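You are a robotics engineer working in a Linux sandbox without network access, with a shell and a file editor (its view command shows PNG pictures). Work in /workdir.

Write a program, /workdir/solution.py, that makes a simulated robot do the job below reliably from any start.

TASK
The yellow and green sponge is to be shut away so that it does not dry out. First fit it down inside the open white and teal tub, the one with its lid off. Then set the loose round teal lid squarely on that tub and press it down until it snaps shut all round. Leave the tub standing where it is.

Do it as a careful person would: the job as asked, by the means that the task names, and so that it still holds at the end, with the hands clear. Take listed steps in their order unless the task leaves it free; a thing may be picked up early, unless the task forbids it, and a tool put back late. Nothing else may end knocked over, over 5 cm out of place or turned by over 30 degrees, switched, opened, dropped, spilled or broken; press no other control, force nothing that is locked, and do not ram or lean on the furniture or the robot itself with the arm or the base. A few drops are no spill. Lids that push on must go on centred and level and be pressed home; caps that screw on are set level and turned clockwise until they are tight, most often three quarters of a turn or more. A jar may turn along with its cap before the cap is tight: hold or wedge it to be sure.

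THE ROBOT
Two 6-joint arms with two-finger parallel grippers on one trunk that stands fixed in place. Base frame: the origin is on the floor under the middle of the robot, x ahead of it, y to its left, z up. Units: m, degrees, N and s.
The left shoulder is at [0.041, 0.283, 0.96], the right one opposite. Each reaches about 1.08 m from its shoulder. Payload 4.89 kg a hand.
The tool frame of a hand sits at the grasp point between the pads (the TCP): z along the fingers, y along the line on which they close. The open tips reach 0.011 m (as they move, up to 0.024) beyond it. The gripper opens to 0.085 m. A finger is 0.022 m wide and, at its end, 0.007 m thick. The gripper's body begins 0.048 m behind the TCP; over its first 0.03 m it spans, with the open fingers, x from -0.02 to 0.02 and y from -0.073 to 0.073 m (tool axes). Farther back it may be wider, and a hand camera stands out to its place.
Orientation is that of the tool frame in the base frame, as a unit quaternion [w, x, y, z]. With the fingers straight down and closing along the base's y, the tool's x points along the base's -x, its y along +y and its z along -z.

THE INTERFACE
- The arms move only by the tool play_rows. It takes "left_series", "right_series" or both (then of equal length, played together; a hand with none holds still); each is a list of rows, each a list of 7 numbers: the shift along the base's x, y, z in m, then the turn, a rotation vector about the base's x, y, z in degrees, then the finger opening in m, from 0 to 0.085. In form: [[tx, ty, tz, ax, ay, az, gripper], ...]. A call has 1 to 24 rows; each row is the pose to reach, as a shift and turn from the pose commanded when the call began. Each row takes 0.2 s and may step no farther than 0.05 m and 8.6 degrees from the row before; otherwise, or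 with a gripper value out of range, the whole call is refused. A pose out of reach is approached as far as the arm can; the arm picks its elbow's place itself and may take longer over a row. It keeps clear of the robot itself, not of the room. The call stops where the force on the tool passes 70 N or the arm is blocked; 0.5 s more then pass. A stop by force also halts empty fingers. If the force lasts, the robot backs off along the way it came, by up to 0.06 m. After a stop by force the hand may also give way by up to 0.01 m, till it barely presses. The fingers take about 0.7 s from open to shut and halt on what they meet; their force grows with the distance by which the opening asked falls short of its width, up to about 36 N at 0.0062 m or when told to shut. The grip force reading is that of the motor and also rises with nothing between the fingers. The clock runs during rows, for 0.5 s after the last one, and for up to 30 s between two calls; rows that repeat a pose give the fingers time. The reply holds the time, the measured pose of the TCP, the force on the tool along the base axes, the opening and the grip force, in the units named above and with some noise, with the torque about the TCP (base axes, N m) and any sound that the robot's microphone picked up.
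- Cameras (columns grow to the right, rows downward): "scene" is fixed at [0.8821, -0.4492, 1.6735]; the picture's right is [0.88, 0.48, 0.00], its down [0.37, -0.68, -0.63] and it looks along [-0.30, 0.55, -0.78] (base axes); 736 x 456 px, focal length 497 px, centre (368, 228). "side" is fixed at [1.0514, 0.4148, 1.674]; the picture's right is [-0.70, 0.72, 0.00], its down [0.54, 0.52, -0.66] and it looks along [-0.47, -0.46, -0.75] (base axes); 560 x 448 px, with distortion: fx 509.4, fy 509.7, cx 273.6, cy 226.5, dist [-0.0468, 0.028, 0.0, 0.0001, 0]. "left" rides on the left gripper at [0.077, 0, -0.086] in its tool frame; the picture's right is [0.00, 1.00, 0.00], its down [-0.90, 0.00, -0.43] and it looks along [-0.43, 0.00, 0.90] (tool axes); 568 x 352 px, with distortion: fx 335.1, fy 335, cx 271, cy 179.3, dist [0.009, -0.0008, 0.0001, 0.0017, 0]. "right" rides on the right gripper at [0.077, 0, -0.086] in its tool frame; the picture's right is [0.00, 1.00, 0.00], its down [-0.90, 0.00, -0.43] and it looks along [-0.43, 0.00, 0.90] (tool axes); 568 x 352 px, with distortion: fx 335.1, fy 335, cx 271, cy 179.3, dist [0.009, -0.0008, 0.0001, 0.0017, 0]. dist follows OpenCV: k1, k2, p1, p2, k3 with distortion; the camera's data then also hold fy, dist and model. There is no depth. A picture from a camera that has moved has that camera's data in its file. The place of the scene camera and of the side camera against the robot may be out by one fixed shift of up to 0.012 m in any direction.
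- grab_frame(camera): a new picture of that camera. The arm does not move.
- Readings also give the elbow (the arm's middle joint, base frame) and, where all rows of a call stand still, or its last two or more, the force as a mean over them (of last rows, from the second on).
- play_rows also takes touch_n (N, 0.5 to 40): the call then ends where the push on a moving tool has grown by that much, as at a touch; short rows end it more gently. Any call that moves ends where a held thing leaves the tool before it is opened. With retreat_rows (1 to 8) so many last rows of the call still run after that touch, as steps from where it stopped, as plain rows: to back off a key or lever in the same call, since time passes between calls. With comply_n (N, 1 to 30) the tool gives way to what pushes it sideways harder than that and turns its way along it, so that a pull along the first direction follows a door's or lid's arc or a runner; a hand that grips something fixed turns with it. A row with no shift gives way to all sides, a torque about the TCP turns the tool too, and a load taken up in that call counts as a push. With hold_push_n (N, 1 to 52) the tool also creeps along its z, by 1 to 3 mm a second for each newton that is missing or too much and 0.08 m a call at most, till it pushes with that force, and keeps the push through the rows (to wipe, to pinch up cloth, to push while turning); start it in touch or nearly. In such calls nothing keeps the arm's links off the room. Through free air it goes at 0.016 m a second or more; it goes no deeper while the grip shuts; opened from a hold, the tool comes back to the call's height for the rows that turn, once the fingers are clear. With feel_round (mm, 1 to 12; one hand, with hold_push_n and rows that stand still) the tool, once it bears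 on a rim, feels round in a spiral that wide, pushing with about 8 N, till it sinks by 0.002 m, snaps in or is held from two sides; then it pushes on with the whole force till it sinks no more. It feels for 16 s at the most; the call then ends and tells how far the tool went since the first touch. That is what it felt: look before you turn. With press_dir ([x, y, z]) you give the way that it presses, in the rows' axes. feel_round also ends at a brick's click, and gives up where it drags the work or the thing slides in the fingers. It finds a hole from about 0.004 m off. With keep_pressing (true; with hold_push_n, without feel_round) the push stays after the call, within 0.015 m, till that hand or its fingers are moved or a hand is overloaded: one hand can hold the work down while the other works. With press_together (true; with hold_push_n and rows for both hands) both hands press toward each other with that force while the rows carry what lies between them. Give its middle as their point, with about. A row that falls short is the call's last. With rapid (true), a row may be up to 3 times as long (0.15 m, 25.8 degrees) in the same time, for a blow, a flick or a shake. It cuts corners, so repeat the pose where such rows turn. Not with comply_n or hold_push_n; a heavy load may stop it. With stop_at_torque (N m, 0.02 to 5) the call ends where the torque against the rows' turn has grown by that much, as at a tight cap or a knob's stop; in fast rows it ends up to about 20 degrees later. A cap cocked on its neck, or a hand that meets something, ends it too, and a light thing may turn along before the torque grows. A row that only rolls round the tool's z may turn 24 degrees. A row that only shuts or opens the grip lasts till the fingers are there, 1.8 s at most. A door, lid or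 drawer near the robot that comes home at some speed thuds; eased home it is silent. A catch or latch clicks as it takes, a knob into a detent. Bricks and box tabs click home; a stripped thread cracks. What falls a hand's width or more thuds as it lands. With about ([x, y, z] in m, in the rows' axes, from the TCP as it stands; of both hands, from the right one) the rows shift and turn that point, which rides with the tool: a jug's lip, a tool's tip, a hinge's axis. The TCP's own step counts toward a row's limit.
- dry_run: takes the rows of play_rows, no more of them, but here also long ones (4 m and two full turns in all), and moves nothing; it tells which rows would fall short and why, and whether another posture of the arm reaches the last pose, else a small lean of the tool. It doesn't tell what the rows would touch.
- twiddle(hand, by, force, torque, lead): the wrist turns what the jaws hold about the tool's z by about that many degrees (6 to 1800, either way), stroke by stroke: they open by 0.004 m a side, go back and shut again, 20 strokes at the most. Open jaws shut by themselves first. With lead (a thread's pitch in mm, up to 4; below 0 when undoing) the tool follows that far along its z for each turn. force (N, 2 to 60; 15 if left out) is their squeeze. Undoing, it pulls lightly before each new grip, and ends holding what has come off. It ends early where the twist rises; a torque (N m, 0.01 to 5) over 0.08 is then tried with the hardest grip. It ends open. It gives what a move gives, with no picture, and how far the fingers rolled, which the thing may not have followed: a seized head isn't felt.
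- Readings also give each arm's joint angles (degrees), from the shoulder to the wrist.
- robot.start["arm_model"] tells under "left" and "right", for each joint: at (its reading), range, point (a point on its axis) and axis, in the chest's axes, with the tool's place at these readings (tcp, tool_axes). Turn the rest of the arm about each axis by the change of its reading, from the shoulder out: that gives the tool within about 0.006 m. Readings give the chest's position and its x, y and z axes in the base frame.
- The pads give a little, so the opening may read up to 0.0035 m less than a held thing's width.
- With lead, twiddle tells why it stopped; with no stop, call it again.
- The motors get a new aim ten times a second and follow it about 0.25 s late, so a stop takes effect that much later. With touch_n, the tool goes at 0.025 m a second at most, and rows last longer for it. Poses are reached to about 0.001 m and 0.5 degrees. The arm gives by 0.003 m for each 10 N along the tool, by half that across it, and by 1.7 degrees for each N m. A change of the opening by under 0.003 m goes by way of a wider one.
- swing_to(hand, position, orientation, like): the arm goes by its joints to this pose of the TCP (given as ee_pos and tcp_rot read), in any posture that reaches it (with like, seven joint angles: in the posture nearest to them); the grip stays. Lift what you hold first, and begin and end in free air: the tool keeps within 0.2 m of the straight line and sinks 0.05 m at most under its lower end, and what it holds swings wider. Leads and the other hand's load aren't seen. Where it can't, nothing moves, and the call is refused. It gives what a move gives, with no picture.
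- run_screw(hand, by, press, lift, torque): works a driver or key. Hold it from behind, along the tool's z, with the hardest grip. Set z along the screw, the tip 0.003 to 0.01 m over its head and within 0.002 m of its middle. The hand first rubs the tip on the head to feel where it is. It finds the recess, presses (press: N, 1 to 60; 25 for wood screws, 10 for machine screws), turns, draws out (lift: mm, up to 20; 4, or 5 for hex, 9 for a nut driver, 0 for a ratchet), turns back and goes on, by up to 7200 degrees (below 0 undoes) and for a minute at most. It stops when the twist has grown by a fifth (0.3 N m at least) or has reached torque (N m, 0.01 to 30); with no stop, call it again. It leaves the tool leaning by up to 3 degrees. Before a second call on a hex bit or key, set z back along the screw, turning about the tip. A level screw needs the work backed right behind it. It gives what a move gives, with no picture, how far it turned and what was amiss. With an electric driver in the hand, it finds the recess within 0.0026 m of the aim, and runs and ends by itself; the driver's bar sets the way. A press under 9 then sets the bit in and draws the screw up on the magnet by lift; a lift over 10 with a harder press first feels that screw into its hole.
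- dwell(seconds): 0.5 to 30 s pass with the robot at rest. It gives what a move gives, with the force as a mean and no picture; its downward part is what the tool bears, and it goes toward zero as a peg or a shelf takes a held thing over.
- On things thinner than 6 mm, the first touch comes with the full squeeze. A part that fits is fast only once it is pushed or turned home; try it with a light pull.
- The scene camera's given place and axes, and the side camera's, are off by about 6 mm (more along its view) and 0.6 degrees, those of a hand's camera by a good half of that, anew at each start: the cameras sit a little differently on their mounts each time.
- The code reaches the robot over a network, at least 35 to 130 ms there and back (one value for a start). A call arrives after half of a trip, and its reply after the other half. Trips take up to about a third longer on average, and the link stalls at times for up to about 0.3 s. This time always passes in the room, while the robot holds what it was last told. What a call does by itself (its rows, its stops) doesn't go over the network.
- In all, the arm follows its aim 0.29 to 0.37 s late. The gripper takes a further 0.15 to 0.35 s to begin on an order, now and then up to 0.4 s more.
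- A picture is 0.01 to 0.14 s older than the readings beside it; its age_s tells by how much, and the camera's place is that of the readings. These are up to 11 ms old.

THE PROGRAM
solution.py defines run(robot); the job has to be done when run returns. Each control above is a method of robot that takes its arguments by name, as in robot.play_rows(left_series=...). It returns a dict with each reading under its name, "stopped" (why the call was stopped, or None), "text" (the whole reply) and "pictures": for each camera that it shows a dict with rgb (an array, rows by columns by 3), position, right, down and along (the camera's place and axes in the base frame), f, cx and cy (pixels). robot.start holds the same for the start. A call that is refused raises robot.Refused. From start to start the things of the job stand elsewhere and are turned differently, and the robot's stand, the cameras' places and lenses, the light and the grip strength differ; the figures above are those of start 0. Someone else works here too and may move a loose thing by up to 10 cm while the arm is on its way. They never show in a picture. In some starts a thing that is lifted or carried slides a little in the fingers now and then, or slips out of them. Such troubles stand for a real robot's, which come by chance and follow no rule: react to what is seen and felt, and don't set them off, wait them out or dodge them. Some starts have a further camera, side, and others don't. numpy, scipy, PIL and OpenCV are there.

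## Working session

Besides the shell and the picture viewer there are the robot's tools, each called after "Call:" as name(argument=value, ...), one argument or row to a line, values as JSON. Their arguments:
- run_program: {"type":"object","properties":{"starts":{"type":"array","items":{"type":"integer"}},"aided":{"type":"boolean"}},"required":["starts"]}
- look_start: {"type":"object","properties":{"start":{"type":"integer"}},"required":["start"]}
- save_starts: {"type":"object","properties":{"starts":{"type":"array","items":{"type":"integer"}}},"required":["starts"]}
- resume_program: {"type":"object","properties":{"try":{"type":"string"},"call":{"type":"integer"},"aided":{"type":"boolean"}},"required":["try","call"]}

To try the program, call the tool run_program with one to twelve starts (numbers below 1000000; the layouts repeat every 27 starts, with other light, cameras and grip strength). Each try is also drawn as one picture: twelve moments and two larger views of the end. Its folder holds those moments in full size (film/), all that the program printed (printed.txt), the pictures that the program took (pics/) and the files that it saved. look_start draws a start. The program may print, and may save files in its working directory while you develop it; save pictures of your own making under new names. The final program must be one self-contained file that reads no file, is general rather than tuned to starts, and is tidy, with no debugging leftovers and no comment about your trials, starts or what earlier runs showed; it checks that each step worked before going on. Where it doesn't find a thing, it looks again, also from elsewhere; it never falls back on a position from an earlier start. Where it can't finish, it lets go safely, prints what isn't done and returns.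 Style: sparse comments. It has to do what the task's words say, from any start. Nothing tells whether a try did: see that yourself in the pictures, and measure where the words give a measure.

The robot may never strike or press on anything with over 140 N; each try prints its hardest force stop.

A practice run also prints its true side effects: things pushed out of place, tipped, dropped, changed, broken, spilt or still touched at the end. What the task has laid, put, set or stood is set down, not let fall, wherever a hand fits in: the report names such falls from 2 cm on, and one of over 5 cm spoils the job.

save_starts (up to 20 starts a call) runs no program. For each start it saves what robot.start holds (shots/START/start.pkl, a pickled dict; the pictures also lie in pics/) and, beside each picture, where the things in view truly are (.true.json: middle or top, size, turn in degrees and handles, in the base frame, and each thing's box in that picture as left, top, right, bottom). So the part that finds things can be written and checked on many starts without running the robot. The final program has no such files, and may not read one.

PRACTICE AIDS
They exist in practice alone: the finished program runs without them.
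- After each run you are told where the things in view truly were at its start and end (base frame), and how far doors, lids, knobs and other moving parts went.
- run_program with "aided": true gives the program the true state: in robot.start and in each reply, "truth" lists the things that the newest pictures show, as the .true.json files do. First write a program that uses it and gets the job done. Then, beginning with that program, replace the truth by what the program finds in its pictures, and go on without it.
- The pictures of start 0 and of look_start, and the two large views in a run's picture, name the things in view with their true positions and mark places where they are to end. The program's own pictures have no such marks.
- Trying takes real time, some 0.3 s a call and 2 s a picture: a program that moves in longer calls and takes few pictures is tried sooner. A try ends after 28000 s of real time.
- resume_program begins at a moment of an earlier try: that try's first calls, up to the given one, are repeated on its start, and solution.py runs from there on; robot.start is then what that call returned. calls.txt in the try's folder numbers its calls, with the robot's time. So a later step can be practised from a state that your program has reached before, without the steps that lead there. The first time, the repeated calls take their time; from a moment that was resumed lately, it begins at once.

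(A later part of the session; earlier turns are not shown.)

View /workdir/pics/m1.png

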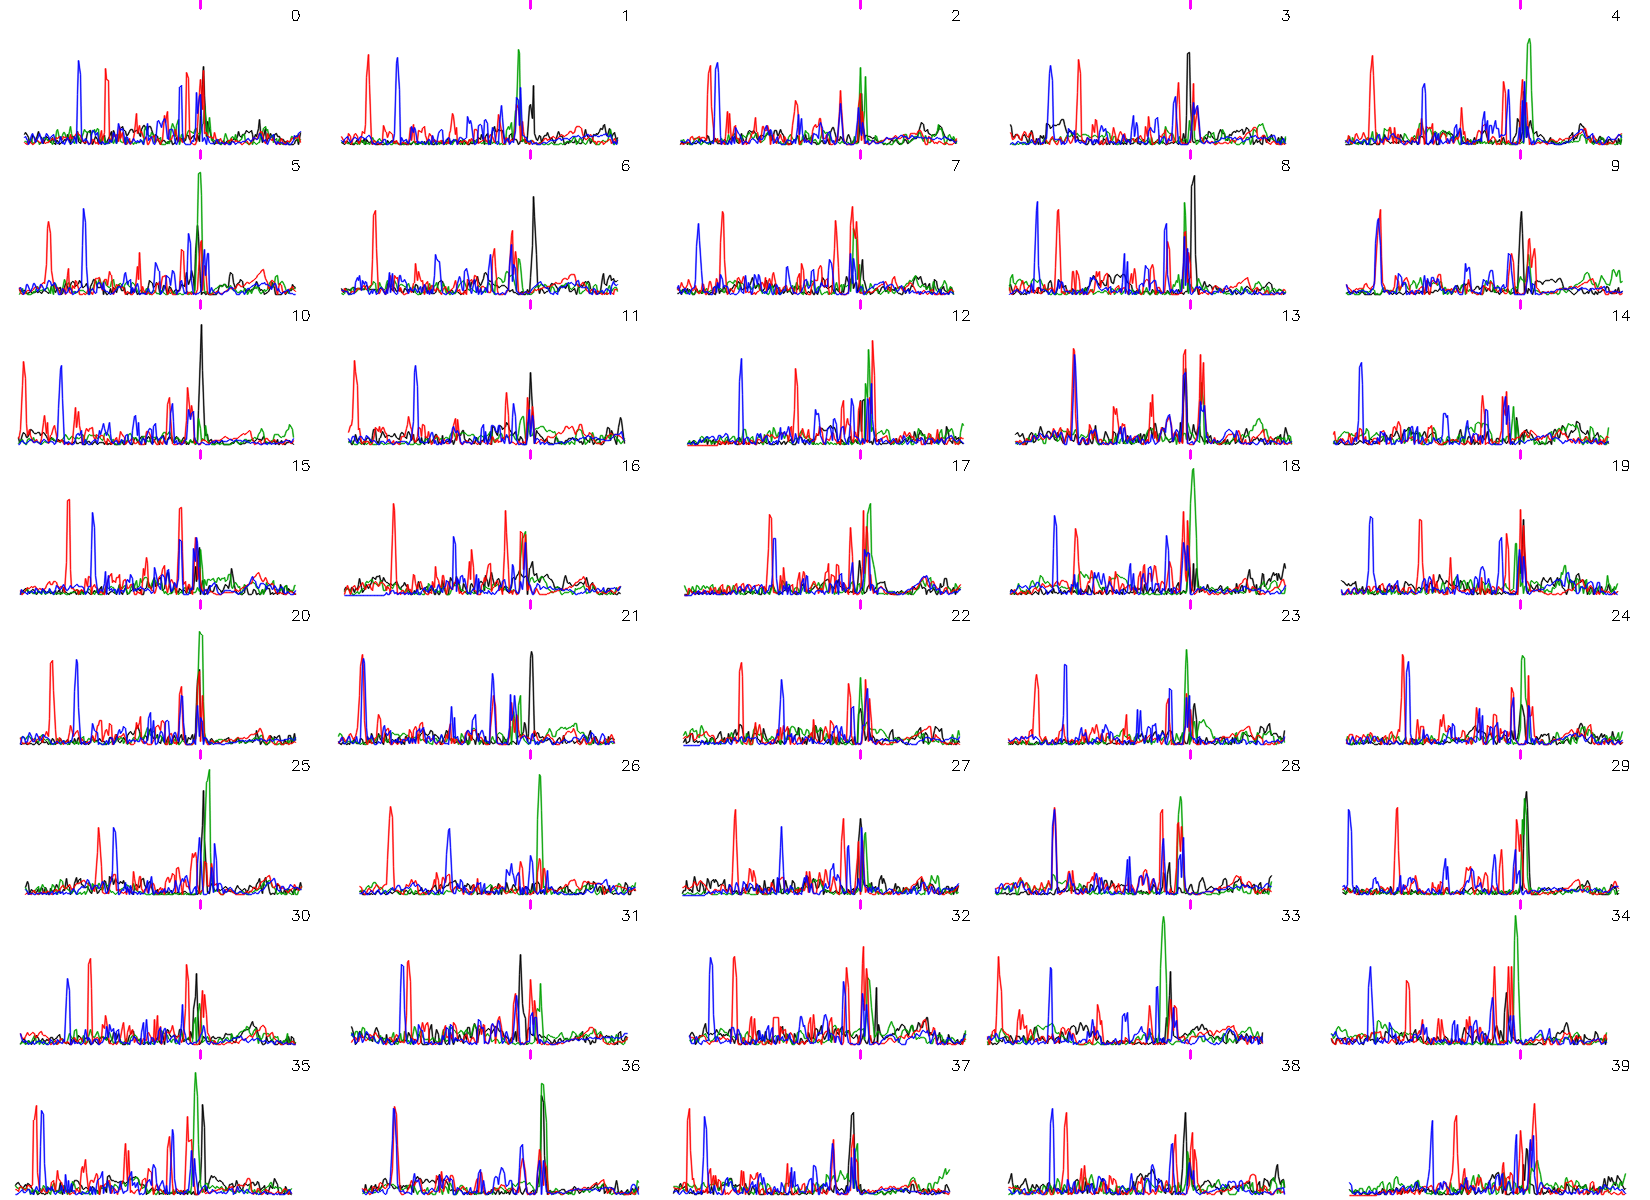

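```bash
cd /workdir && wc -l src/*.py && cat src/0_head.py src/1_see.py
```

```text
   94 src/0_head.py
  302 src/1_see.py
  184 src/2_arm.py
  291 src/3_plan.py
  464 src/4_job.py
   21 src/dev_log.py
 1356 total
"""Stand the sponge on end in the tub, then lay the lid on the tub and snap it shut.

The lid is wider than the gripper, so it is slid over the worktop's edge and pinched there.
"""
import itertools

import cv2
import numpy as np
from scipy.ndimage import map_coordinates
from scipy.optimize import least_squares, minimize
from scipy.spatial.transform import Rotation

# Sizes of the things and of the gripper, in metres.
TUB_R, TUB_H = 0.052, 0.125
LID_R, LID_H = 0.0543, 0.0096
LABEL_R, LABEL_Z = 0.039, 0.0038
SPONGE = np.array([0.094, 0.064, 0.031])
RIM_INNER, RIM_OUTER = 0.0505, 0.052
OPEN, PAD_HALF = 0.085, 0.011

# The lid is drawn till its middle is LID_INSIDE behind the edge, and pinched PINCH deep.
LID_INSIDE, PINCH, PULL_OPENING = 0.019, 0.019, 0.05

HANDS = ('left', 'right')
OTHER = {'left': 'right', 'right': 'left'}
UP = np.array([0.0, 0.0, 1.0])
DOWN = np.diag([-1.0, 1.0, -1.0])


class Trouble(Exception):
    """A step did not work out."""


# ---------------------------------------------------------------- geometry

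def turn(axis, deg):
    return cv2.Rodrigues(np.asarray(axis, float) * np.radians(deg))[0]


def heading(deg):
    return np.array([np.cos(np.radians(deg)), np.sin(np.radians(deg)), 0.0])


def bearing(v):
    return float(np.degrees(np.arctan2(v[1], v[0])))


def wrap(deg):
    return (deg + 180.0) % 360.0 - 180.0


def flat(v):
    return np.array([v[0], v[1], 0.0])


def norm(v):
    return float(np.linalg.norm(v))


def unit(v):
    return v / max(norm(v), 1e-9)


def slant(v):
    """The angle between a direction and the vertical."""
    return float(np.degrees(np.arccos(np.clip(unit(v)[2], -1, 1))))


def rotvec(R):
    return Rotation.from_matrix(R).as_rotvec(degrees=True)


def leaning(toward, tilt, roll=0.0):
    """Fingers down, tipped toward a bearing; with no roll the camera is on the lower side."""
    return turn(UP, toward) @ turn([0, 1, 0], -tilt) @ turn(UP, roll) @ DOWN


def level(toward, side=1):
    """Fingers level and closing vertically; the camera is on the left for side 1."""
    z, x = heading(toward), side * heading(toward + 90)
    return np.c_[x, np.cross(z, x), z]


def tip_reach(opening):
    """How far the fingertips stand out beyond the TCP."""
    return float(np.interp(opening, [0, 0.02, 0.04, 0.055, 0.07, OPEN],
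                           [0.0238, 0.0235, 0.0221, 0.0199, 0.0163, 0.011]))


def tcp_for_tips(point, R, opening):
    """The TCP that puts the lowest edge of the fingertips at a point."""
    low = -np.sign(R[2, 0]) * PAD_HALF if abs(R[2, 0]) > 0.02 else 0.0
    return point - R @ [low, 0, tip_reach(opening)]


# ---------------------------------------------------------------- seeing

CAMERA_AT = np.array([0.077, 0.0, -0.086])
CAMERA_ALONG = np.array([-0.43, 0.0, 0.903])
CELL = 0.003
GRID_X, GRID_Y = np.meshgrid(np.arange(0.45, 1.25, CELL), np.arange(-0.75, 0.7, CELL), indexing='ij')


class View:
    """One picture with its camera and colour maps."""

    def __init__(self, picture):
        self.position = np.array(picture['position'], float)
        self.axes = np.array([picture[k] for k in ('right', 'down', 'along')], float)
        self.focal = np.array([picture['f'], picture.get('fy', picture['f'])])
        self.centre = np.array([picture['cx'], picture['cy']])
        self.dist = np.array(picture.get('dist', np.zeros(5)), float)
        rgb = np.asarray(picture['rgb'], np.float32)
        usable = (rgb.max(2) < 245) & (rgb.min(2) > 35) & (rgb.min(2) > 0.6 * rgb.max(2))
        if usable.any():
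            rgb = rgb / np.median(rgb[usable] / rgb[usable][:, 1:2], axis=0)
        r, g, b = cv2.GaussianBlur(rgb, (0, 0), 0.7).transpose(2, 0, 1)
        self.grey = np.log(rgb.mean(2) + 10)
        self.red = np.log(rgb[..., 0] + 20)
        self.teal = np.clip((np.minimum(g, b) - r - 1.2 * np.abs(g - b)) / (g + 12), 0, 1)
        self.green = (g - np.maximum(r, b)) / (g + 12)
        self.yellow = (np.minimum(r, g) - b - np.abs(r - g)) / (g + 12)
        self.clear = np.ones(g.shape, np.float32)

    def project(self, points):
        q = (np.asarray(points) - self.position) @ self.axes.T
        depth = np.maximum(q[..., 2], 1e-3)
        x, y = np.clip(q[..., 0] / depth, -2, 2), np.clip(q[..., 1] / depth, -2, 2)
        k1, k2, p1, p2, k3 = self.dist
        r2 = x * x + y * y
        k = 1 + r2 * (k1 + r2 * (k2 + r2 * k3))
        xy = np.stack([x * k + 2 * p1 * x * y + p2 * (r2 + 2 * x * x),
                       y * k + 2 * p2 * x * y + p1 * (r2 + 2 * y * y)], -1)
        return np.where(q[..., 2:] > 1e-3, xy * self.focal + self.centre, -1e4)

    def sample(self, image, uv):
        return map_coordinates(image, np.moveaxis(uv, -1, 0)[::-1], order=1)

    def from_above(self, images, z):
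        """The images and the valid area, laid onto the level z of the worktop grid."""
        uv = self.project(np.stack([GRID_X, GRID_Y, np.full_like(GRID_X, z)], -1)).astype(np.float32)
        laid = [cv2.remap(im, uv, None, cv2.INTER_LINEAR) for im in [*images, self.clear]]
        valid = cv2.erode((laid[-1] > 0.99).astype(np.float32), np.ones((5, 5)))
        return [im * valid for im in laid[:-1]] + [valid]

    def hide_fingers(self, p, R, opening):
        h, tip = opening / 2, tip_reach(opening) + 0.001
        for s in (1, -1):
            corners = [(x, s * y, z) for x in (-0.013, 0.014) for y, z in
                       ((h - 0.001, tip), (h + 0.012, tip), (h - 0.001, -0.05), (h + 0.018, -0.02), (h + 0.06, -0.05))]
            self.hide(p + np.array(corners) @ R.T)

    def hide(self, points):
        cv2.fillConvexPoly(self.clear, cv2.convexHull(self.project(points).astype(np.int32)), 0)


def camera_offset(view, p, R):
    """The hand camera's true place less its given one (tool axes), from the edges of the open fingers."""
    h, tip, root = OPEN / 2, tip_reach(OPEN), -0.0265
    edges = []
    for s in (1, -1):
        # Each edge: its two ends, and the side on which the picture is brighter.
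        edges += [((0.011, s * (h + 0.0013), tip - 0.004), (0.011, s * (h + 0.0013), root + 0.003), (0, s, 0)),
                  ((0.011, s * (h + 0.0065), tip - 0.012), (0.011, s * (h + 0.0065), root + 0.003), (0, -s, 0)),
                  ((0.008, s * h, tip), (-0.008, s * h, tip), (0, 0, 1)),
                  ((-0.011, s * h, tip - 0.004), (-0.011, s * h, tip - 0.022), (0, -s, 0)),
                  ((0.011, s * (h + 0.0023), root), (0.011, s * (h + 0.0055), root), (0, 0, 1))]
    a, b, bright = np.repeat(np.array(edges), 10, axis=0).transpose(1, 0, 2) @ R.T
    points = p + a + (b - a) * np.tile(np.linspace(0, 1, 10), len(edges))[:, None]
    uv = view.project(points)
    normal = (view.project(points + 0.01 * (b - a)) - uv)[:, ::-1] * [1, -1]
    normal *= np.sign(((view.project(points + 0.001 * bright) - uv) * normal).sum(1))[:, None]
    normal /= np.linalg.norm(normal, axis=1)[:, None]
    best = np.zeros(3)
    for count, step, blur in ((9, 0.0015, 2.0), (3, 0.0006, 2.0), (3, 0.0003, 0.8), (3, 0.0001, 0.8)):
        smooth = cv2.GaussianBlur(view.grey, (0, 0), blur)
        tries = best + step * np.array(list(itertools.product(range(-count, count + 1), repeat=3)))
        uv = view.project(points - (tries @ R.T)[:, None])
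        slope = (view.sample(smooth, uv + 0.5 * normal) - view.sample(smooth, uv - 0.5 * normal)) * blur
        score = np.tanh(slope / 0.2).mean(1)
        best = tries[score.argmax()]
    return best, float(score.max())


def ring(inner, outer):
    n = int(outer / CELL) + 1
    x, y = np.mgrid[-n:n + 1, -n:n + 1] * CELL
    r = np.hypot(x, y)
    weight = np.clip(np.minimum(r - inner, outer - r) / CELL + 0.5, 0, 1)
    return (weight / weight.sum()).astype(np.float32), np.arctan2(y, x).astype(np.float32)


def agree(scores):
    """The sum of the views' score maps, allowing for their cameras being a little off."""
    return sum(cv2.GaussianBlur(cv2.dilate(s, np.ones((5, 5))), (0, 0), 1.5) + 0.2 * s for s in scores)


def peaks(score, z, count=3):
    score, found = score.copy(), []
    for _ in range(count):
        i = np.unravel_index(score.argmax(), score.shape)
        found.append((float(score[i]), np.array([GRID_X[i], GRID_Y[i], z])))
        score[np.hypot(GRID_X - GRID_X[i], GRID_Y - GRID_Y[i]) < 0.05] = -np.inf
    return found


def spot_lid(views, z):
    """Likely places, with scores, of a teal ring of the lid's size at the level z."""
    scores = []
    for view in views:
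        teal = view.from_above([np.minimum(view.teal / 0.25, 1)], z)[0]
        scores.append(cv2.filter2D(teal, -1, ring(0.04, 0.055)[0]) - cv2.filter2D(teal, -1, ring(0.063, 0.075)[0]))
    return peaks(agree(scores), z)


def spot_tub(views, z):
    """Likely places, with scores, of a colourless round rim of the tub's size at the level z."""
    weight, angle = ring(TUB_R - 0.0035, TUB_R + 0.0015)
    scores = []
    for view in views:
        grey, teal, valid = view.from_above([view.grey, np.minimum(view.teal / 0.25, 1)], z)
        inner = cv2.erode(valid, np.ones((3, 3)))
        gx, gy = cv2.Sobel(grey, -1, 0, 1) / 8 * inner, cv2.Sobel(grey, -1, 1, 0) / 8 * inner
        power = gx * gx + gy * gy + 0.03 ** 2
        scores.append(cv2.filter2D((gx * gx - gy * gy) / power, -1, weight * np.cos(2 * angle))
                      + cv2.filter2D(2 * gx * gy / power, -1, weight * np.sin(2 * angle))
                      - cv2.filter2D(teal, -1, ring(0, TUB_R)[0]))
    return peaks(agree(scores), z)


def spot_sponge(views, z):
    """Likely places, with scores, of a green and yellow patch of the sponge's size."""
    scores = []
    for view in views:
        mask = view.from_above([sponge_colours(view).max(0)], z)[0]
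        scores.append(cv2.filter2D(mask, -1, ring(0, 0.035)[0]) - cv2.filter2D(mask, -1, ring(0.08, 0.1)[0]))
    return peaks(agree(scores), z)


def spot_edge(views, z, behind):
    """The worktop's front edge, as a point and the direction into the worktop: the first long line before a thing."""
    back, aside = np.meshgrid(np.arange(0.0, 0.4, 0.002), np.arange(-0.5, 0.3, 0.01), indexing='ij')

    def lines(angle):
        points = np.r_[behind[:2], z] - back[..., None] * heading(angle) + aside[..., None] * heading(angle + 90)
        total = 0
        for view in views:
            uv = view.project(points)
            grey, valid = view.sample(view.grey, uv), view.sample(view.clear, uv) > 0.99
            step = np.tanh((grey[2:] - grey[:-2]) / 0.12) * (valid[2:] & valid[:-2])
            line = np.abs(step.mean(1)).astype(np.float32)[:, None] ** 2
            total = total + cv2.dilate(line, np.ones((7, 1))) + 0.5 * line
        return total.ravel()

    angle = max(np.arange(-20, 20.1, 0.5), key=lambda a: lines(a).mean())
    strength = lines(angle)
    first = np.argmax(strength > 0.25 * strength.max())
    at = first + strength[first:first + 8].argmax()
    return np.r_[behind[:2], z] - back[at + 1, 0] * heading(angle), heading(angle)


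def circle(centre, radius, R=np.eye(3), count=72):
    a = np.linspace(0, 2 * np.pi, count, endpoint=False)
    return centre + (np.c_[np.cos(a), np.sin(a), 0 * a] * np.reshape(radius, (-1, 1))) @ R.T


def hidden_share(eye, points, balls):
    """The share of the points that the balls hide from an eye."""
    rays, centres = (points - eye)[:, None], balls[:, :3] - eye
    t = np.clip((rays * centres).sum(2) / (rays * rays).sum(2), 0, 1)
    return float((np.linalg.norm(rays * t[..., None] - centres, axis=2) < balls[:, 3]).any(1).mean())


def fit_outlines(view, outlines, x0, spread, searches):
    """Fit closed outlines to picture edges. outlines(x) lists (points, image, sign of the outward step, least step).

    Returns the parameters and, for each outline, the share of it that lies on an edge.
    """
    x = np.array(x0, float)
    for search in searches:
        offsets = np.arange(-search - 1, search + 1.01, 0.5)
        marks, normals, strong = [], [], []
        for points, image, sign, least in outlines(x):
            uv = view.project(points)
            normal = (np.roll(uv, -1, 0) - np.roll(uv, 1, 0))[:, ::-1] * [1, -1]
            normal *= np.sign(((uv - uv.mean(0)) * normal).sum()) / (np.linalg.norm(normal, axis=1)[:, None] + 1e-9)
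            across = uv[:, None] + offsets[:, None] * normal[:, None]
            along = normal[:, None, ::-1] * [1, -1]
            profile = sum(view.sample(image, across + k * along) for k in (-1.2, 0, 1.2)) / 3
            seen = view.sample(view.clear, across) > 0.99
            step = (profile[:, 4:] - profile[:, :-4]) * (seen[:, 4:] & seen[:, :-4])
            step = np.maximum(step * sign, 0) if sign else np.abs(step)
            at = offsets[2:-2]
            top = (step * (1 - 0.5 * (at / search) ** 2)).argmax(1)
            near = step ** 2 * (np.abs(at - at[top][:, None]) <= 1.01) + 1e-12
            marks.append(uv + normal * ((near * at).sum(1) / near.sum(1))[:, None])
            normals.append(normal)
            strong.append(step[np.arange(len(top)), top] > least)
        marks, normals, strong = np.vstack(marks), np.vstack(normals), np.concatenate(strong)

        def misses(x):
            miss = ((view.project(np.vstack([o[0] for o in outlines(x)])) - marks) * normals).sum(1) * strong
            soft = max(search / 6, 0.5)
            return np.r_[np.sign(miss) * soft * np.sqrt(np.log1p((miss / soft) ** 2)), 4 * (x - x0) / spread]

        x = least_squares(misses, x, x_scale=spread, max_nfev=20).x
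    hits = strong & (np.abs(misses(x)[:len(strong)]) < 0.7)
    return x, hits.reshape(len(outlines(x)), -1).mean(1)


def fit_rim(view, guess, z_spread=0.004):
    """The middle of the tub's rim, and the share of the rim that was seen."""
    toward = circle(0, 1.0) @ flat(view.position - guess)
    radius = np.where(toward > TUB_R, RIM_INNER, RIM_OUTER)
    fits = [fit_outlines(view, lambda x: [(circle(x, radius), view.grey, 0, 0.04)], guess + [dx, dy, 0],
                         np.array([0.05, 0.05, z_spread]), (10, 5, 2.5, 2.5))
            for dx, dy in ((0, 0), (0.007, 0), (-0.007, 0), (0, 0.007), (0, -0.007))]
    x, share = max(fits, key=lambda f: f[1][0])
    return x, float(share[0])


def fit_lid(view, guess, z_spread=0.004, tilt_spread=1.0):
    """The lid's middle and its normal, and the shares of its outline and of its label's that were seen."""
    near = (circle(0, 1.0) @ flat(view.position - guess) > LID_R)[:, None]
    size = int(0.0025 * view.focal[0] / norm(guess - view.position)) // 2 * 2 + 3
    label = cv2.morphologyEx(view.red, cv2.MORPH_CLOSE, cv2.getStructuringElement(cv2.MORPH_ELLIPSE, (size, size)))

    def outlines(x):
        R = turn([x[3], x[4], 0], 1)
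        outer = circle(x[:3], LID_R, R) + R[:, 2] * np.where(near, -1, 1) * (LID_H / 2 - 0.0005)
        return [(outer, view.teal, -1, 0.04), (circle(x[:3] + R[:, 2] * LABEL_Z, LABEL_R, R), label, -1, 0.12)]

    x, shares = fit_outlines(view, outlines, np.r_[guess, 0, 0],
                             np.array([0.05, 0.05, z_spread, tilt_spread, tilt_spread]), (18, 12, 6, 3, 2.5))
    return x[:3], turn([x[3], x[4], 0], 1)[:, 2], shares


def sponge_colours(view):
    green = np.clip((view.green - 0.1) / 0.08, 0, 1)
    return np.array([green, np.clip((view.yellow - 0.24) / 0.08, 0, 1) * (1 - green)])


def sponge_at_mouth(view, rim):
    """The areas of sponge seen within the tub's mouth and round about it, in square metres."""
    x, y = np.mgrid[-0.09:0.09:0.001, -0.09:0.09:0.001]
    uv = view.project(rim + np.stack([x, y, 0 * x], -1))
    seen = view.sample(sponge_colours(view).max(0) * view.clear, uv) > 0.5
    return [float((seen & part).sum() * 1e-6) for part in (np.hypot(x, y) < TUB_R - 0.004, np.hypot(x, y) > TUB_R + 0.004)]


def sponge_layers():
    """Corner points of the green and of the yellow layer."""
    x, y, z = SPONGE / 2
    outline = [(sx * (x - a), sy * (y - b)) for sx in (1, -1) for sy in (1, -1) for a, b in ((0, 0.006), (0.006, 0))]
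    return [np.array([(*o, h) for o in outline for h in heights]) for heights in ((z - 0.007, z), (-z, z - 0.007))]


def fit_sponge(view, guess, table):
    """The resting sponge's middle and axes, and how well its shape explains the colours."""
    corner = view.project(guess)
    half = int(0.1 * view.focal[0] / norm(guess - view.position))
    scale = min(1.0, 70 / half)
    crop = np.array([[scale, 0, scale * (half - corner[0])], [0, scale, scale * (half - corner[1])]])
    size = (int(2 * half * scale),) * 2
    green, yellow, clear = [cv2.warpAffine(im, crop, size) for im in (*sponge_colours(view), view.clear)]
    green, yellow, layers = green * clear, yellow * clear, sponge_layers()

    def placed(x, rest):
        frame = turn(UP, 1000 * x[2]) @ rest
        return np.array([x[0], x[1], table + np.abs(frame[2]) @ SPONGE / 2]), frame

    def mismatch(x, rest):
        centre, frame = placed(x, rest)
        drawn = np.zeros((2, *size), np.uint8)
        front = int((view.position - centre) @ frame[:, 2] < layers[0][0, 2])
        for i in (0, 1):
            uv = view.project(centre + layers[i] @ frame.T) * scale + crop[:, 2]
            cv2.fillConvexPoly(drawn[i], cv2.convexHull((uv * 16).astype(np.int32)), 255, cv2.LINE_AA, 4)
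        drawn = drawn.astype(np.float32) / 255 * clear
        drawn[1 - front] *= 1 - drawn[front]
        common = (drawn[0] * green + drawn[1] * yellow).sum()
        return 1 - common / (drawn.sum() + green.sum() + yellow.sum() - common + 1e-6)

    fits = []
    for rest, span in ((np.eye(3), 180), (turn([1, 0, 0], 180), 180), (turn([1, 0, 0], 90), 360), (turn([0, 1, 0], 90), 360)):
        x = min((np.r_[guess[:2], yaw / 1000] for yaw in range(0, span, 15)), key=lambda x: mismatch(x, rest))
        for step in (0.012, 0.004):
            fit = minimize(mismatch, x, args=(rest,), method='Nelder-Mead', options=dict(
                initial_simplex=x + step * np.r_[np.zeros((1, 3)), np.eye(3)], xatol=2e-4, fatol=1e-3))
            x = fit.x
        fits.append((1 - fit.fun, *placed(x, rest)))
        if fits[-1][0] > 0.85:
            break
    match, centre, frame = max(fits, key=lambda f: f[0])
    return centre, frame, float(match)
```

```bash
cd /workdir && cat src/2_arm.py src/3_plan.py
```

```text
# ---------------------------------------------------------------- arms

class Arm:
    """Kinematics of one arm and a coarse body of balls."""

    def __init__(self, start, hand):
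        model = start['arm_model'][hand]
        origin, axes = np.array(start['chest position']), np.array(start['chest axes'])
        self.used = [i for i, a in enumerate(model['axis']) if norm(a) > 0.5]
        self.at = np.array(model['at'])[self.used]
        self.range = np.array(model['range'])[self.used]
        self.points = np.array(model['point'])[self.used] @ axes + origin
        self.axes = np.array(model['axis'])[self.used] @ axes
        self.axes /= np.linalg.norm(self.axes, axis=1)[:, None]
        self.tcp = np.array(model['tcp']) @ axes + origin
        self.tool = Rotation.from_matrix(axes.T @ np.array(model['tool_axes']).T).as_matrix()
        self.base = self.points[0]
        self.side = np.sign(self.base[1])

    def forward(self, q):
        R, t, points, axes = np.eye(3), np.zeros(3), [], []
        for axis, point, angle in zip(self.axes, self.points, q - self.at):
            points.append(R @ point + t)
            axes.append(R @ axis)
            S = turn(axis, angle)
            t, R = t + R @ (point - S @ point), R @ S
        return R @ self.tcp + t, R @ self.tool, np.array(points), np.array(axes)

    def solve(self, p, R, flipped=False):
        """Joint angles for a pose, well inside the limits, or None."""
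        if norm(p - 0.24 * R[:, 2] - self.base) > 0.93:
            return None
        q = np.array([-self.side * bearing(p - self.base), 30, 80, 110, 90, 0.0])
        if flipped:
            q[3:5] = 30, -90
        R0 = self.forward(q)[1]
        x = R0.T @ R[:, 0]
        q[5] = bearing(x) * np.sign(R0[:, 2] @ self.forward(q)[3][5])
        for _ in range(30):
            p1, R1, points, axes = self.forward(q)
            error = np.r_[p - p1, 0.3 * cv2.Rodrigues(R @ R1.T)[0].ravel()]
            if norm(error) < 2e-4:
                q[5] = wrap(q[5])
                inside = np.all((q > self.range[:, 0] + 4) & (q < self.range[:, 1] - 4))
                bent = q[2] > 14 and 25 < (-q[4] if flipped else q[4]) < 155
                return q if inside and bent else None
            J = np.r_[np.cross(axes, p1 - points).T, 0.3 * axes.T]
            step = np.degrees(np.linalg.solve(J.T @ J + 1e-4 * np.eye(6), J.T @ error))
            q = q + step * min(1.0, 25 / np.abs(step).max())
            q[2] = max(q[2], 5.0)
        return None

    def balls(self, q, opening, load=()):
        """Rows of x, y, z, radius; the last two are the fingertips. load lists more balls, in tool axes."""
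        p, R, points, axes = self.forward(q)
        elbow, wrist1, wrist2 = points[2:5]
        wrist3 = p - 0.242 * R[:, 2]
        links = [(elbow + (wrist1 - elbow) * t, 0.055) for t in np.linspace(0, 1, 7)]
        links += [((wrist1 + wrist2) / 2, 0.05), (wrist2, 0.058), (wrist2 - 0.03 * axes[4], 0.05)]
        y = opening / 2
        hand = [(0, 0, -0.27, 0.045), (0, 0, -0.242, 0.052), (0, 0, -0.19, 0.045), (0, 0, -0.14, 0.042),
                (0, 0, -0.1, 0.04), (0.077, 0, -0.1, 0.027), (0, 0.05, -0.062, 0.023), (0, -0.05, -0.062, 0.023),
                (0, y + 0.017, -0.032, 0.018), (0, -y - 0.017, -0.032, 0.018),
                (0, y + 0.003, tip_reach(opening) - 0.011, 0.011), (0, -y - 0.003, tip_reach(opening) - 0.011, 0.011)]
        links += [((wrist2 + wrist3) / 2, 0.045)] + [(p + R @ b[:3], b[3]) for b in [*load, *hand]]
        return np.array([[*c, r] for c, r in links])


class Body:
    """The robot's moves and readings."""

    def __init__(self, robot):
        self.robot, self.reply = robot, robot.start
        self.arm = {h: Arm(robot.start, h) for h in HANDS}
        self.opening = {h: OPEN for h in HANDS}
        self.load = {h: () for h in HANDS}
        self.mount = {h: (np.zeros(3), 0.0) for h in HANDS}
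        self.fixed_cameras = [c for c in robot.start['pictures'] if c not in HANDS]
        self.last_view = None
        for hand in HANDS:
            self.view(hand, robot.start)

    def view(self, camera, reply):
        view = View(reply['pictures'][camera])
        if camera in HANDS:
            p, R = self.pose(camera)
            if self.mount[camera][1] < 0.55 and self.width(camera) > OPEN - 0.001:
                self.mount[camera] = max(self.mount[camera], camera_offset(view, p, R), key=lambda m: m[1])
            view.position += R @ self.mount[camera][0]
            view.hide_fingers(p, R, self.width(camera))
        return view

    def look(self, camera):
        self.last_view = self.view(camera, self.robot.grab_frame(camera=camera))
        LOG(self, camera, None, {})  # DEV
        return self.last_view

    def pose(self, hand):
        w, x, y, z = self.reply[hand + '_tcp_rot']
        return np.array(self.reply[hand + '_ee_pos']), Rotation.from_quat([x, y, z, w]).as_matrix()

    def joints(self, hand):
        return np.array(self.reply[hand + '_joint angles'])[self.arm[hand].used]

    def flipped(self, hand):
        return self.joints(hand)[4] < 0

    def width(self, hand):
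        return self.reply[hand + '_gripper_width']

    def squeeze(self, hand):
        return self.reply[hand + '_grip_force']

    def balls(self, hand, q=None, opening=None):
        q = self.joints(hand) if q is None else q
        return self.arm[hand].balls(q, self.opening[hand] if opening is None else opening, self.load[hand])

    def heard(self, sound):
        return any(line.startswith('heard') and sound in line for line in self.reply['text'].splitlines())

    def play(self, hand, rows, **options):
        rows = [[float(v) for v in row] for row in rows]
        self.reply = self.robot.play_rows(**{hand + '_series': rows}, **options)
        LOG(self, hand, len(rows), options)  # DEV
        return not self.reply['stopped']

    def follow(self, hand, poses, settle=2, **options):
        """Pass through the poses, one a row. False if something stopped the move."""
        p0, R0 = self.pose(hand)
        poses = list(poses) + [poses[-1]] * settle
        for i in range(0, len(poses), 24):
            part = poses[i:i + 24]
            rows = [[*(p - p0), *rotvec(R @ R0.T), self.opening[hand]] for p, R in part]
            if not self.play(hand, rows, **options):
                return False
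            p0, R0 = part[-1]
        return True

    def line(self, hand, p, R=None, step=0.025, **options):
        p0, R0 = self.pose(hand)
        spin = np.zeros(3) if R is None else rotvec(R @ R0.T)
        n = int(max(norm(p - p0) / step, norm(spin) / 6)) + 1
        poses = [(p0 + (p - p0) * t, turn(spin, t) @ R0) for t in np.arange(1, n + 1) / n]
        return self.follow(hand, poses, **options)

    def shift(self, hand, by, **options):
        return self.line(hand, self.pose(hand)[0] + by, **options)

    def touch(self, hand, p, force=2.5, step=0.003):
        """Go toward p; True if something was met on the way."""
        return not self.line(hand, p, step=step, settle=1, touch_n=force)

    def grip(self, hand, opening, rows=1, settle=2):
        if opening == self.opening[hand]:
            return
        steps = np.linspace(self.opening[hand], opening, rows + 1)[1:]
        self.opening[hand] = opening
        self.play(hand, [[0] * 6 + [g] for g in list(steps) + [opening] * settle])

    def path(self, hand, q0, q1):
        """Joint angles row by row from q0 to q1, easing in and out."""
        arm = self.arm[hand]
        poses = [arm.forward(q0 + (q1 - q0) * t)[:2] for t in np.linspace(0, 1, 9)]
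        pace = max(max(norm(b[0] - a[0]) / 0.04, norm(rotvec(b[1] @ a[1].T)) / 7.5)
                   for a, b in zip(poses, poses[1:]))
        n = int(pace * 8 * 1.25) + 2
        speed = np.minimum(1.0, (np.minimum(np.arange(n), np.arange(n)[::-1]) + 0.5) / max(0.2 * n, 0.5))
        return [q0 + (q1 - q0) * t for t in np.cumsum(speed) / speed.sum()]

    def sweep(self, hand, q, **options):
        arm, q0 = self.arm[hand], self.joints(hand)
        return self.follow(hand, [arm.forward(k)[:2] for k in self.path(hand, q0, q)], **options)

    def swing(self, hand, q):
        arm = self.arm[hand]
        p, R = arm.forward(q)[:2]
        x, y, z, w = Rotation.from_matrix(R).as_quat()
        like = np.zeros(7)
        like[arm.used] = q
        self.reply = self.robot.swing_to(hand=hand, position=p.tolist(), like=like.tolist(),
                                         orientation=[float(v) for v in (w, x, y, z)])
        LOG(self, hand, 'swing', {})  # DEV


# ---------------------------------------------------------------- planning

class Planner:
    """Knows the worktop and the tub, and finds poses and ways that keep clear of them."""

    def __init__(self, body):
        self.body = body
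        self.table = None
        self.edge_point, self.inward = None, None
        self.tub = None

    def depth(self, p):
        """How far behind the worktop's front edge p lies."""
        return (np.asarray(p)[..., :3] - self.edge_point) @ self.inward

    def by_distance(self, p):
        return sorted(HANDS, key=lambda h: norm(p - self.body.arm[h].base))

    def clearance(self, hand, q, opening=None, skip=0, with_tub=True):
        """The least gap to the worktop and the tub; skip leaves out the last balls."""
        balls = self.body.balls(hand, q, opening)
        balls = balls[:len(balls) - skip]
        gap = np.ones(len(balls))
        if self.table is not None:
            gap = np.hypot(np.maximum(balls[:, 2] - self.table, 0), np.maximum(-self.depth(balls), 0))
        if self.tub is not None and with_tub:
            out = np.linalg.norm(balls[:, :2] - self.tub[:2], axis=1) - LID_R
            gap = np.minimum(gap, np.hypot(np.maximum(out, 0), np.maximum(balls[:, 2] - self.tub[2] - LID_H, 0)))
        return float((gap - balls[:, 3]).min())

    def apart(self, hand, q, theirs=None):
        """The least gap to the other arm."""
        a, b = self.body.balls(hand, q), self.body.balls(OTHER[hand], theirs)
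        return float((np.linalg.norm(a[:, None, :3] - b[:, :3], axis=2) - a[:, 3:] - b[:, 3]).min())

    def home(self, hand, flipped=False):
        arm = self.body.arm[hand]
        return arm.solve(arm.base + [0.44, -0.06 * arm.side, 0.23], level(0, arm.side) if flipped else DOWN, flipped)

    def lookout(self, hand, attempt):
        """A posture that overlooks the worktop, another one at each attempt."""
        arm = self.body.arm[hand]
        x, y, yaw = ((0.54, 0.2, 0), (0.66, 0.1, 30), (0.58, 0.0, -20))[attempt % 3]
        return arm.solve(arm.base + [x, -y * arm.side, 0.29], leaning(-yaw * arm.side, 0))

    def raised(self, hand, q, height=0.14):
        """The same tool axes well above the tub; a stretched arm gains the height by drawing back."""
        arm = self.body.arm[hand]
        p, R = arm.forward(q)[:2]
        if self.tub is not None:
            p[2] = max(p[2], self.tub[2] + height)
        found = (arm.solve(p - back * unit(flat(p - arm.base)), R, q[4] < 0) for back in np.arange(0, 0.2, 0.03))
        return next((k for k in found if k is not None), q)

    def free_way(self, hand, q0, q1):
        room = min(0.028, self.clearance(hand, q0), self.clearance(hand, q1)) - 0.003
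        gap = min(0.03, self.apart(hand, q0) - 0.003)
        return all(self.clearance(hand, q) >= room and self.apart(hand, q) >= gap for q in np.linspace(q0, q1, 16))

    def route(self, hand, q):
        """Postures that lead to q, or None. A load is kept over the worktop."""
        q0 = self.body.joints(hand)
        routes = [[q]]
        for height in (0.14, 0.22):
            up, over = self.raised(hand, q0, height), self.raised(hand, q, height)
            routes += [[up, q], [over, q], [up, over, q]]
        if not self.body.load[hand]:
            routes.append([up, np.r_[self.home(hand, q[4] < 0)[:5], (q0[5] + q[5]) / 2], over, q])
        return next((r for r in routes if all(self.free_way(hand, a, b) for a, b in zip([q0] + r, r))), None)

    def travel(self, hand, q, make_room=True):
        """Go to a posture through free air. False if the move was stopped."""
        body, other = self.body, OTHER[hand]
        make_room = make_room and not body.load[other]
        if body.flipped(hand) != (q[4] < 0):
            self.park(hand)
            if make_room and self.apart(hand, body.joints(hand)) < 0.2:
                self.park(other)
            body.swing(hand, self.home(hand, q[4] < 0))
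        route = self.route(hand, q)
        if route is None and make_room:
            self.park(other)
            route = self.route(hand, q)
        if route is None:
            raise Trouble(f'the {hand} arm found no free way')
        return all(body.sweep(hand, k, settle=2 * (k is q)) for k in route)

    def park(self, hand):
        q = self.home(hand, self.body.flipped(hand))
        if np.abs(q - self.body.joints(hand)).max() > 3:
            self.travel(hand, q, make_room=False)

    def viewpoints(self, hand, target, distance, busy=()):
        """Postures from which the hand's camera sees the target, the best first.

        busy lists postures of the other arm to keep clear of; the first is the one to see past.
        """
        arm, now = self.body.arm[hand], self.body.joints(hand)
        radial = bearing(target - arm.base)
        options = [(swing, tilt, roll) for swing in (0, -30, 30, -60, 60)
                   for tilt, roll in ((0, 0), (12, 0), (24, 0), (36, 0), (35, 180), (50, 180), (65, 180))]
        options += [(0, 0, 90), (0, 0, -90)]
        found = []
        for (swing, tilt, roll), far in itertools.product(options, (1, 1.25)):
            R = leaning(radial + swing, tilt, roll)
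            sight = R @ turn([0, 1, 0], 7) @ CAMERA_ALONG
            eye = target - sight * distance * far
            q = arm.solve(eye - R @ CAMERA_AT, R)
            if q is None or self.clearance(hand, q, OPEN) < 0.025 or any(self.apart(hand, q, k) < 0.035 for k in busy):
                continue
            cost = slant(-sight) + 0.15 * abs(swing) + 0.08 * abs(q[5] - now[5]) + 60 * (far - 1)
            if busy:
                cost += 80 * hidden_share(eye, circle(target, TUB_R, count=24), self.body.balls(OTHER[hand], busy[0]))
            found.append((cost, q, sight))
        chosen = []
        for _, q, sight in sorted(found, key=lambda f: f[0]):
            if all(sight @ other < 0.97 for _, other in chosen):
                chosen.append((q, sight))
        return [q for q, _ in chosen]

    def sponge_grasps(self, hand, centre, frame):
        """Grips on one end of the sponge, leaning along it. frame holds its axes, longest first."""
        arm = self.body.arm[hand]
        standing = abs(frame[2, 0]) > 0.7
        across = 2 if abs(frame[2, 2]) < 0.7 else 1
        opening, held = min(OPEN, SPONGE[across] + 0.03), 0.48 * SPONGE[across]
        height = np.abs(frame[2]) @ SPONGE
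        along = unit(flat(frame[:, 1] if standing else frame[:, 0]))
        for u, tilt, roll in itertools.product((along, -along), range(0, 61, 10), (180, 0)):
            R = leaning(bearing(u), tilt, roll)
            if standing:
                tips = centre + UP * (height / 2 - 0.02)
            else:
                tips = centre - u * (SPONGE[0] / 2 - 0.018 - 0.008 * np.sin(np.radians(tilt)))
                tips[2] = self.table + max(height - 0.028, 0.004 + PAD_HALF * np.sin(np.radians(tilt)))
            p = tips - R[:, 2] * tip_reach(held)
            before = p - R[:, 2] * 0.045 + UP * 0.025
            qs = [arm.solve(k, R) for k in (p, before, p + UP * 0.04)]
            if any(q is None for q in qs):
                continue
            gap = min(self.clearance(hand, q, opening, skip=2) for q in qs)
            balls = arm.balls(qs[0], opening)
            if gap < 0.008 or np.linalg.norm(balls[-2:, :2] - self.tub[:2], axis=1).min() < TUB_R + 0.015:
                continue
            # Unknown things stand toward the back of the worktop, so low parts of the arm stay in front.
            low = balls[balls[:, 2] - balls[:, 3] < self.table + 0.12]
            behind = (self.depth(low) + low[:, 3]).max() - self.depth(centre)
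            yield dict(hand=hand, p=p, R=R, before=before, q=qs[1], opening=opening, held=held,
                       free=SPONGE[across] + 0.004, centre=R.T @ (centre - p), frame=R.T @ frame,
                       axis=R.T @ (-UP if standing else u),
                       cost=600 * max(0.03 - gap, 0) + 300 * max(behind - 0.06, 0))

    def insertion(self, grasp):
        """The pose that holds the gripped sponge most nearly upright in the tub, or None."""
        hand = grasp['hand']
        arm = self.body.arm[hand]
        radial = bearing(self.tub - arm.base)
        options = []
        for swing, tilt, roll in itertools.product((0, -18, 18), range(0, 46, 5), (0, 180)):
            R = leaning(radial + swing, tilt, roll)
            askew = slant(-R @ grasp['axis'])
            if askew <= 35:
                options.append((0.6 * max(askew - 12, 0) + 0.4 * tilt + 0.03 * abs(swing), radial + swing, R))
        corners = grasp['centre'] + (np.array(list(itertools.product((-0.5, 0.5), repeat=3))) * SPONGE) @ grasp['frame'].T
        fingers = [(x, grasp['free'] / 2 + y, tip_reach(grasp['free']) - back)
                   for x in (-PAD_HALF, PAD_HALF) for y, back in ((0.007, 0), (0.014, 0.028))]
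        for cost, toward, R in sorted(options, key=lambda o: o[0]):
            inside = np.vstack([corners, fingers]) @ R.T
            shift = min((heading(toward) * d for d in np.arange(-0.05, 0.05, 0.001)),
                        key=lambda s: np.linalg.norm((inside + s)[:, :2], axis=1).max())
            p = self.tub + shift - UP * (0.024 + (R[:, 2] * tip_reach(grasp['free']))[2])
            low_end = R @ (grasp['centre'] + grasp['axis'] * SPONGE[0] / 2)
            above = self.tub - flat(low_end) + UP * (0.02 - inside[:, 2].min())
            qs = [arm.solve(k, R) for k in (above, p)]
            if all(q is not None and self.clearance(hand, q, with_tub=False) > 0.01 for q in qs):
                return dict(p=p, R=R, above=above, qs=qs, cost=cost)
        return None

    def sponge_move(self, centre, frame):
        """The cheapest grip, the insertion that goes with it (None where none does) and their cost."""
        best = (None, None, np.inf)
        for hand in self.by_distance(centre):
            for grasp in self.sponge_grasps(hand, centre, frame):
                insertion = self.insertion(grasp)
                cost = grasp['cost'] + (insertion['cost'] if insertion else 100)
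                if cost < best[2]:
                    best = (grasp, insertion, cost)
            if best[2] < 15:
                break
        return best

    def better_place(self, grasp, centre, frame):
        """A pose that lays the gripped sponge down where it is easier to take on end, and its cost there."""
        hand = grasp['hand']
        arm = self.body.arm[hand]
        sideways = np.cross(UP, self.inward) * arm.side
        place = centre - self.inward * max(self.depth(centre) - 0.09, 0)
        place += sideways * max(0.17 - (place - self.tub) @ sideways, 0)
        best = (None, None, np.inf)
        for yaw, flip in itertools.product((-25, 25), (0, 180)):
            spin = turn(UP, bearing(place - arm.base) + yaw + flip - bearing(frame[:, 0]))
            p, R = place + spin @ (grasp['p'] - centre), spin @ grasp['R']
            qs = [arm.solve(k, R) for k in (p, p + UP * 0.04)]
            if all(q is not None and self.clearance(hand, q, OPEN, skip=2) > 0.008 for q in qs):
                cost = self.sponge_move(place, spin @ frame)[2]
                if cost < best[2]:
                    best = (p, R, cost)
        return best

    def pinch(self, hand, lid, face_up=True):
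        """Level poses for the overhanging lid: one to look from, one in front of it and one round its edge."""
        arm = self.body.arm[hand]
        for swing in (0, 15, -15):
            R = level(bearing(self.inward) + swing * arm.side, arm.side if face_up else -arm.side)
            p = lid - R[:, 2] * (LID_R - PINCH + tip_reach(0.01))
            front = p - R[:, 2] * 0.04
            qs = [arm.solve(k, R, True) for k in (front + UP * 0.09, front, p)]
            if all(q is not None for q in qs) and min(self.clearance(hand, q, 0.035, skip=2) for q in qs) > 0.005:
                return dict(p=p, R=R, front=front, q=qs[0])
        return None

    def pull(self, hand, lid):
        """Poses that draw the lid with two fingertips from behind till it overhangs the edge, or None."""
        arm = self.body.arm[hand]
        options = []
        for angle, tilt, roll in itertools.product(range(-45, 46, 15), range(0, 41, 10), (0, 180)):
            back = turn(UP, angle) @ self.inward
            goal = lid - back * (self.depth(lid) - LID_INSIDE) / (back @ self.inward)
            way = np.linspace(lid, goal, 8)
            room = np.linalg.norm((way - self.tub)[1:, :2], axis=1).min() - LID_R - TUB_R
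            if room > 0.005:
                options.append((0.3 * abs(angle) + 0.6 * tilt + 0.05 * roll + 400 * max(0.06 - room, 0),
                                back, goal, leaning(bearing(back), tilt, roll)))
        for _, back, goal, R in sorted(options, key=lambda o: o[0]):
            # The fingers' near edges meet the lid's top edge.
            lean = np.radians(slant(-R[:, 2]))
            reach = np.sqrt(LID_R ** 2 - (PULL_OPENING / 2) ** 2) + 0.006 * np.tan(lean) + PAD_HALF * (lean < 0.02)
            start, end = (tcp_for_tips(np.r_[(k + back * (reach + more))[:2], self.table], R, PULL_OPENING)
                          for k, more in ((lid, 0.012), (goal, 0)))
            qs = [arm.solve(k, R) for k in (start + UP * 0.05, start, (start + end) / 2, end)]
            if (all(q is not None and self.clearance(hand, q, PULL_OPENING, skip=2) > 0.012 for q in qs)
                    and self.pinch(hand, goal)):
                return dict(start=start, end=end, R=R, back=back, goal=goal, q=qs[0])
        return None

    def laying(self, hand):
        """The level tool axes for bringing the lid onto the tub, and the posture there."""
        arm = self.body.arm[hand]
        radial = bearing(self.tub - arm.base)
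        for swing in (0, 15, -15, 30, -30):
            R = level(radial + swing * arm.side, arm.side)
            qs = [arm.solve(self.tub - R[:, 2] * back + UP * up, R, True) for back, up in ((0.07, 0), (0.13, 0), (0.08, 0.04))]
            if all(q is not None and self.clearance(hand, q, 0.03, with_tub=False) > 0.015 for q in qs):
                return R, qs[0]
        raise Trouble('the tub is out of reach for the lid')

    def nudge(self, lid, beyond):
        """Poses for shut fingers that push the lid's edge till the lid is over the tub's middle, or None."""
        way = unit(flat(self.tub - lid))
        options = [(h, level(bearing(way) + s, self.body.arm[h].side), True)
                   for h in HANDS if self.body.flipped(h) for s in (0, -20, 20)]
        options += [(h, leaning(bearing(self.tub - self.body.arm[h].base), tilt), False)
                    for tilt in range(0, 46, 9) for h in self.by_distance(self.tub)]
        box = np.array(list(itertools.product((-PAD_HALF, 0, PAD_HALF), (-0.007, 0, 0.007),
                                              tip_reach(0) - np.arange(0, 0.03, 0.002))))
        for hand, R, flipped in options:
            points = box @ R.T
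            low = points[:, 2].min()
            points = points[points[:, 2] < low + 0.0101]
            front = points[points @ way > (points @ way).max() - 0.002]
            tip = flat(front.mean(0)) + way * ((front @ way).max() - (front @ way).mean())
            end = self.tub - way * (LID_R - beyond) - tip - UP * (low + (0.006 if flipped else 0.004))
            start = end - way * (norm(flat(self.tub - lid)) + beyond + 0.008)
            before = start - way * 0.015 if flipped else start + UP * 0.035
            qs = [self.body.arm[hand].solve(k, R, flipped) for k in (before, start, end)]
            if all(q is not None and self.clearance(hand, q, 0, with_tub=False) > 0.015 for q in qs):
                return dict(hand=hand, R=R, before=before, start=start, end=end, qs=qs)
        return None

    def pressing(self, spread):
        """The hand and the tool axes that reach all over the tub's mouth with the least lean."""
        for tilt, hand in itertools.product(range(0, 46, 5), sorted(self.by_distance(self.tub), key=self.body.flipped)):
            arm = self.body.arm[hand]
            out = unit(flat(self.tub - arm.base))
            R = leaning(bearing(out), tilt)
            qs = [arm.solve(tcp_for_tips(self.tub + k, R, 0), R) for k in (UP * 0.055, out * spread + UP * 0.02)]
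            if all(q is not None for q in qs):
                return hand, R, qs[0]
        raise Trouble('the tub is out of reach from above')
```

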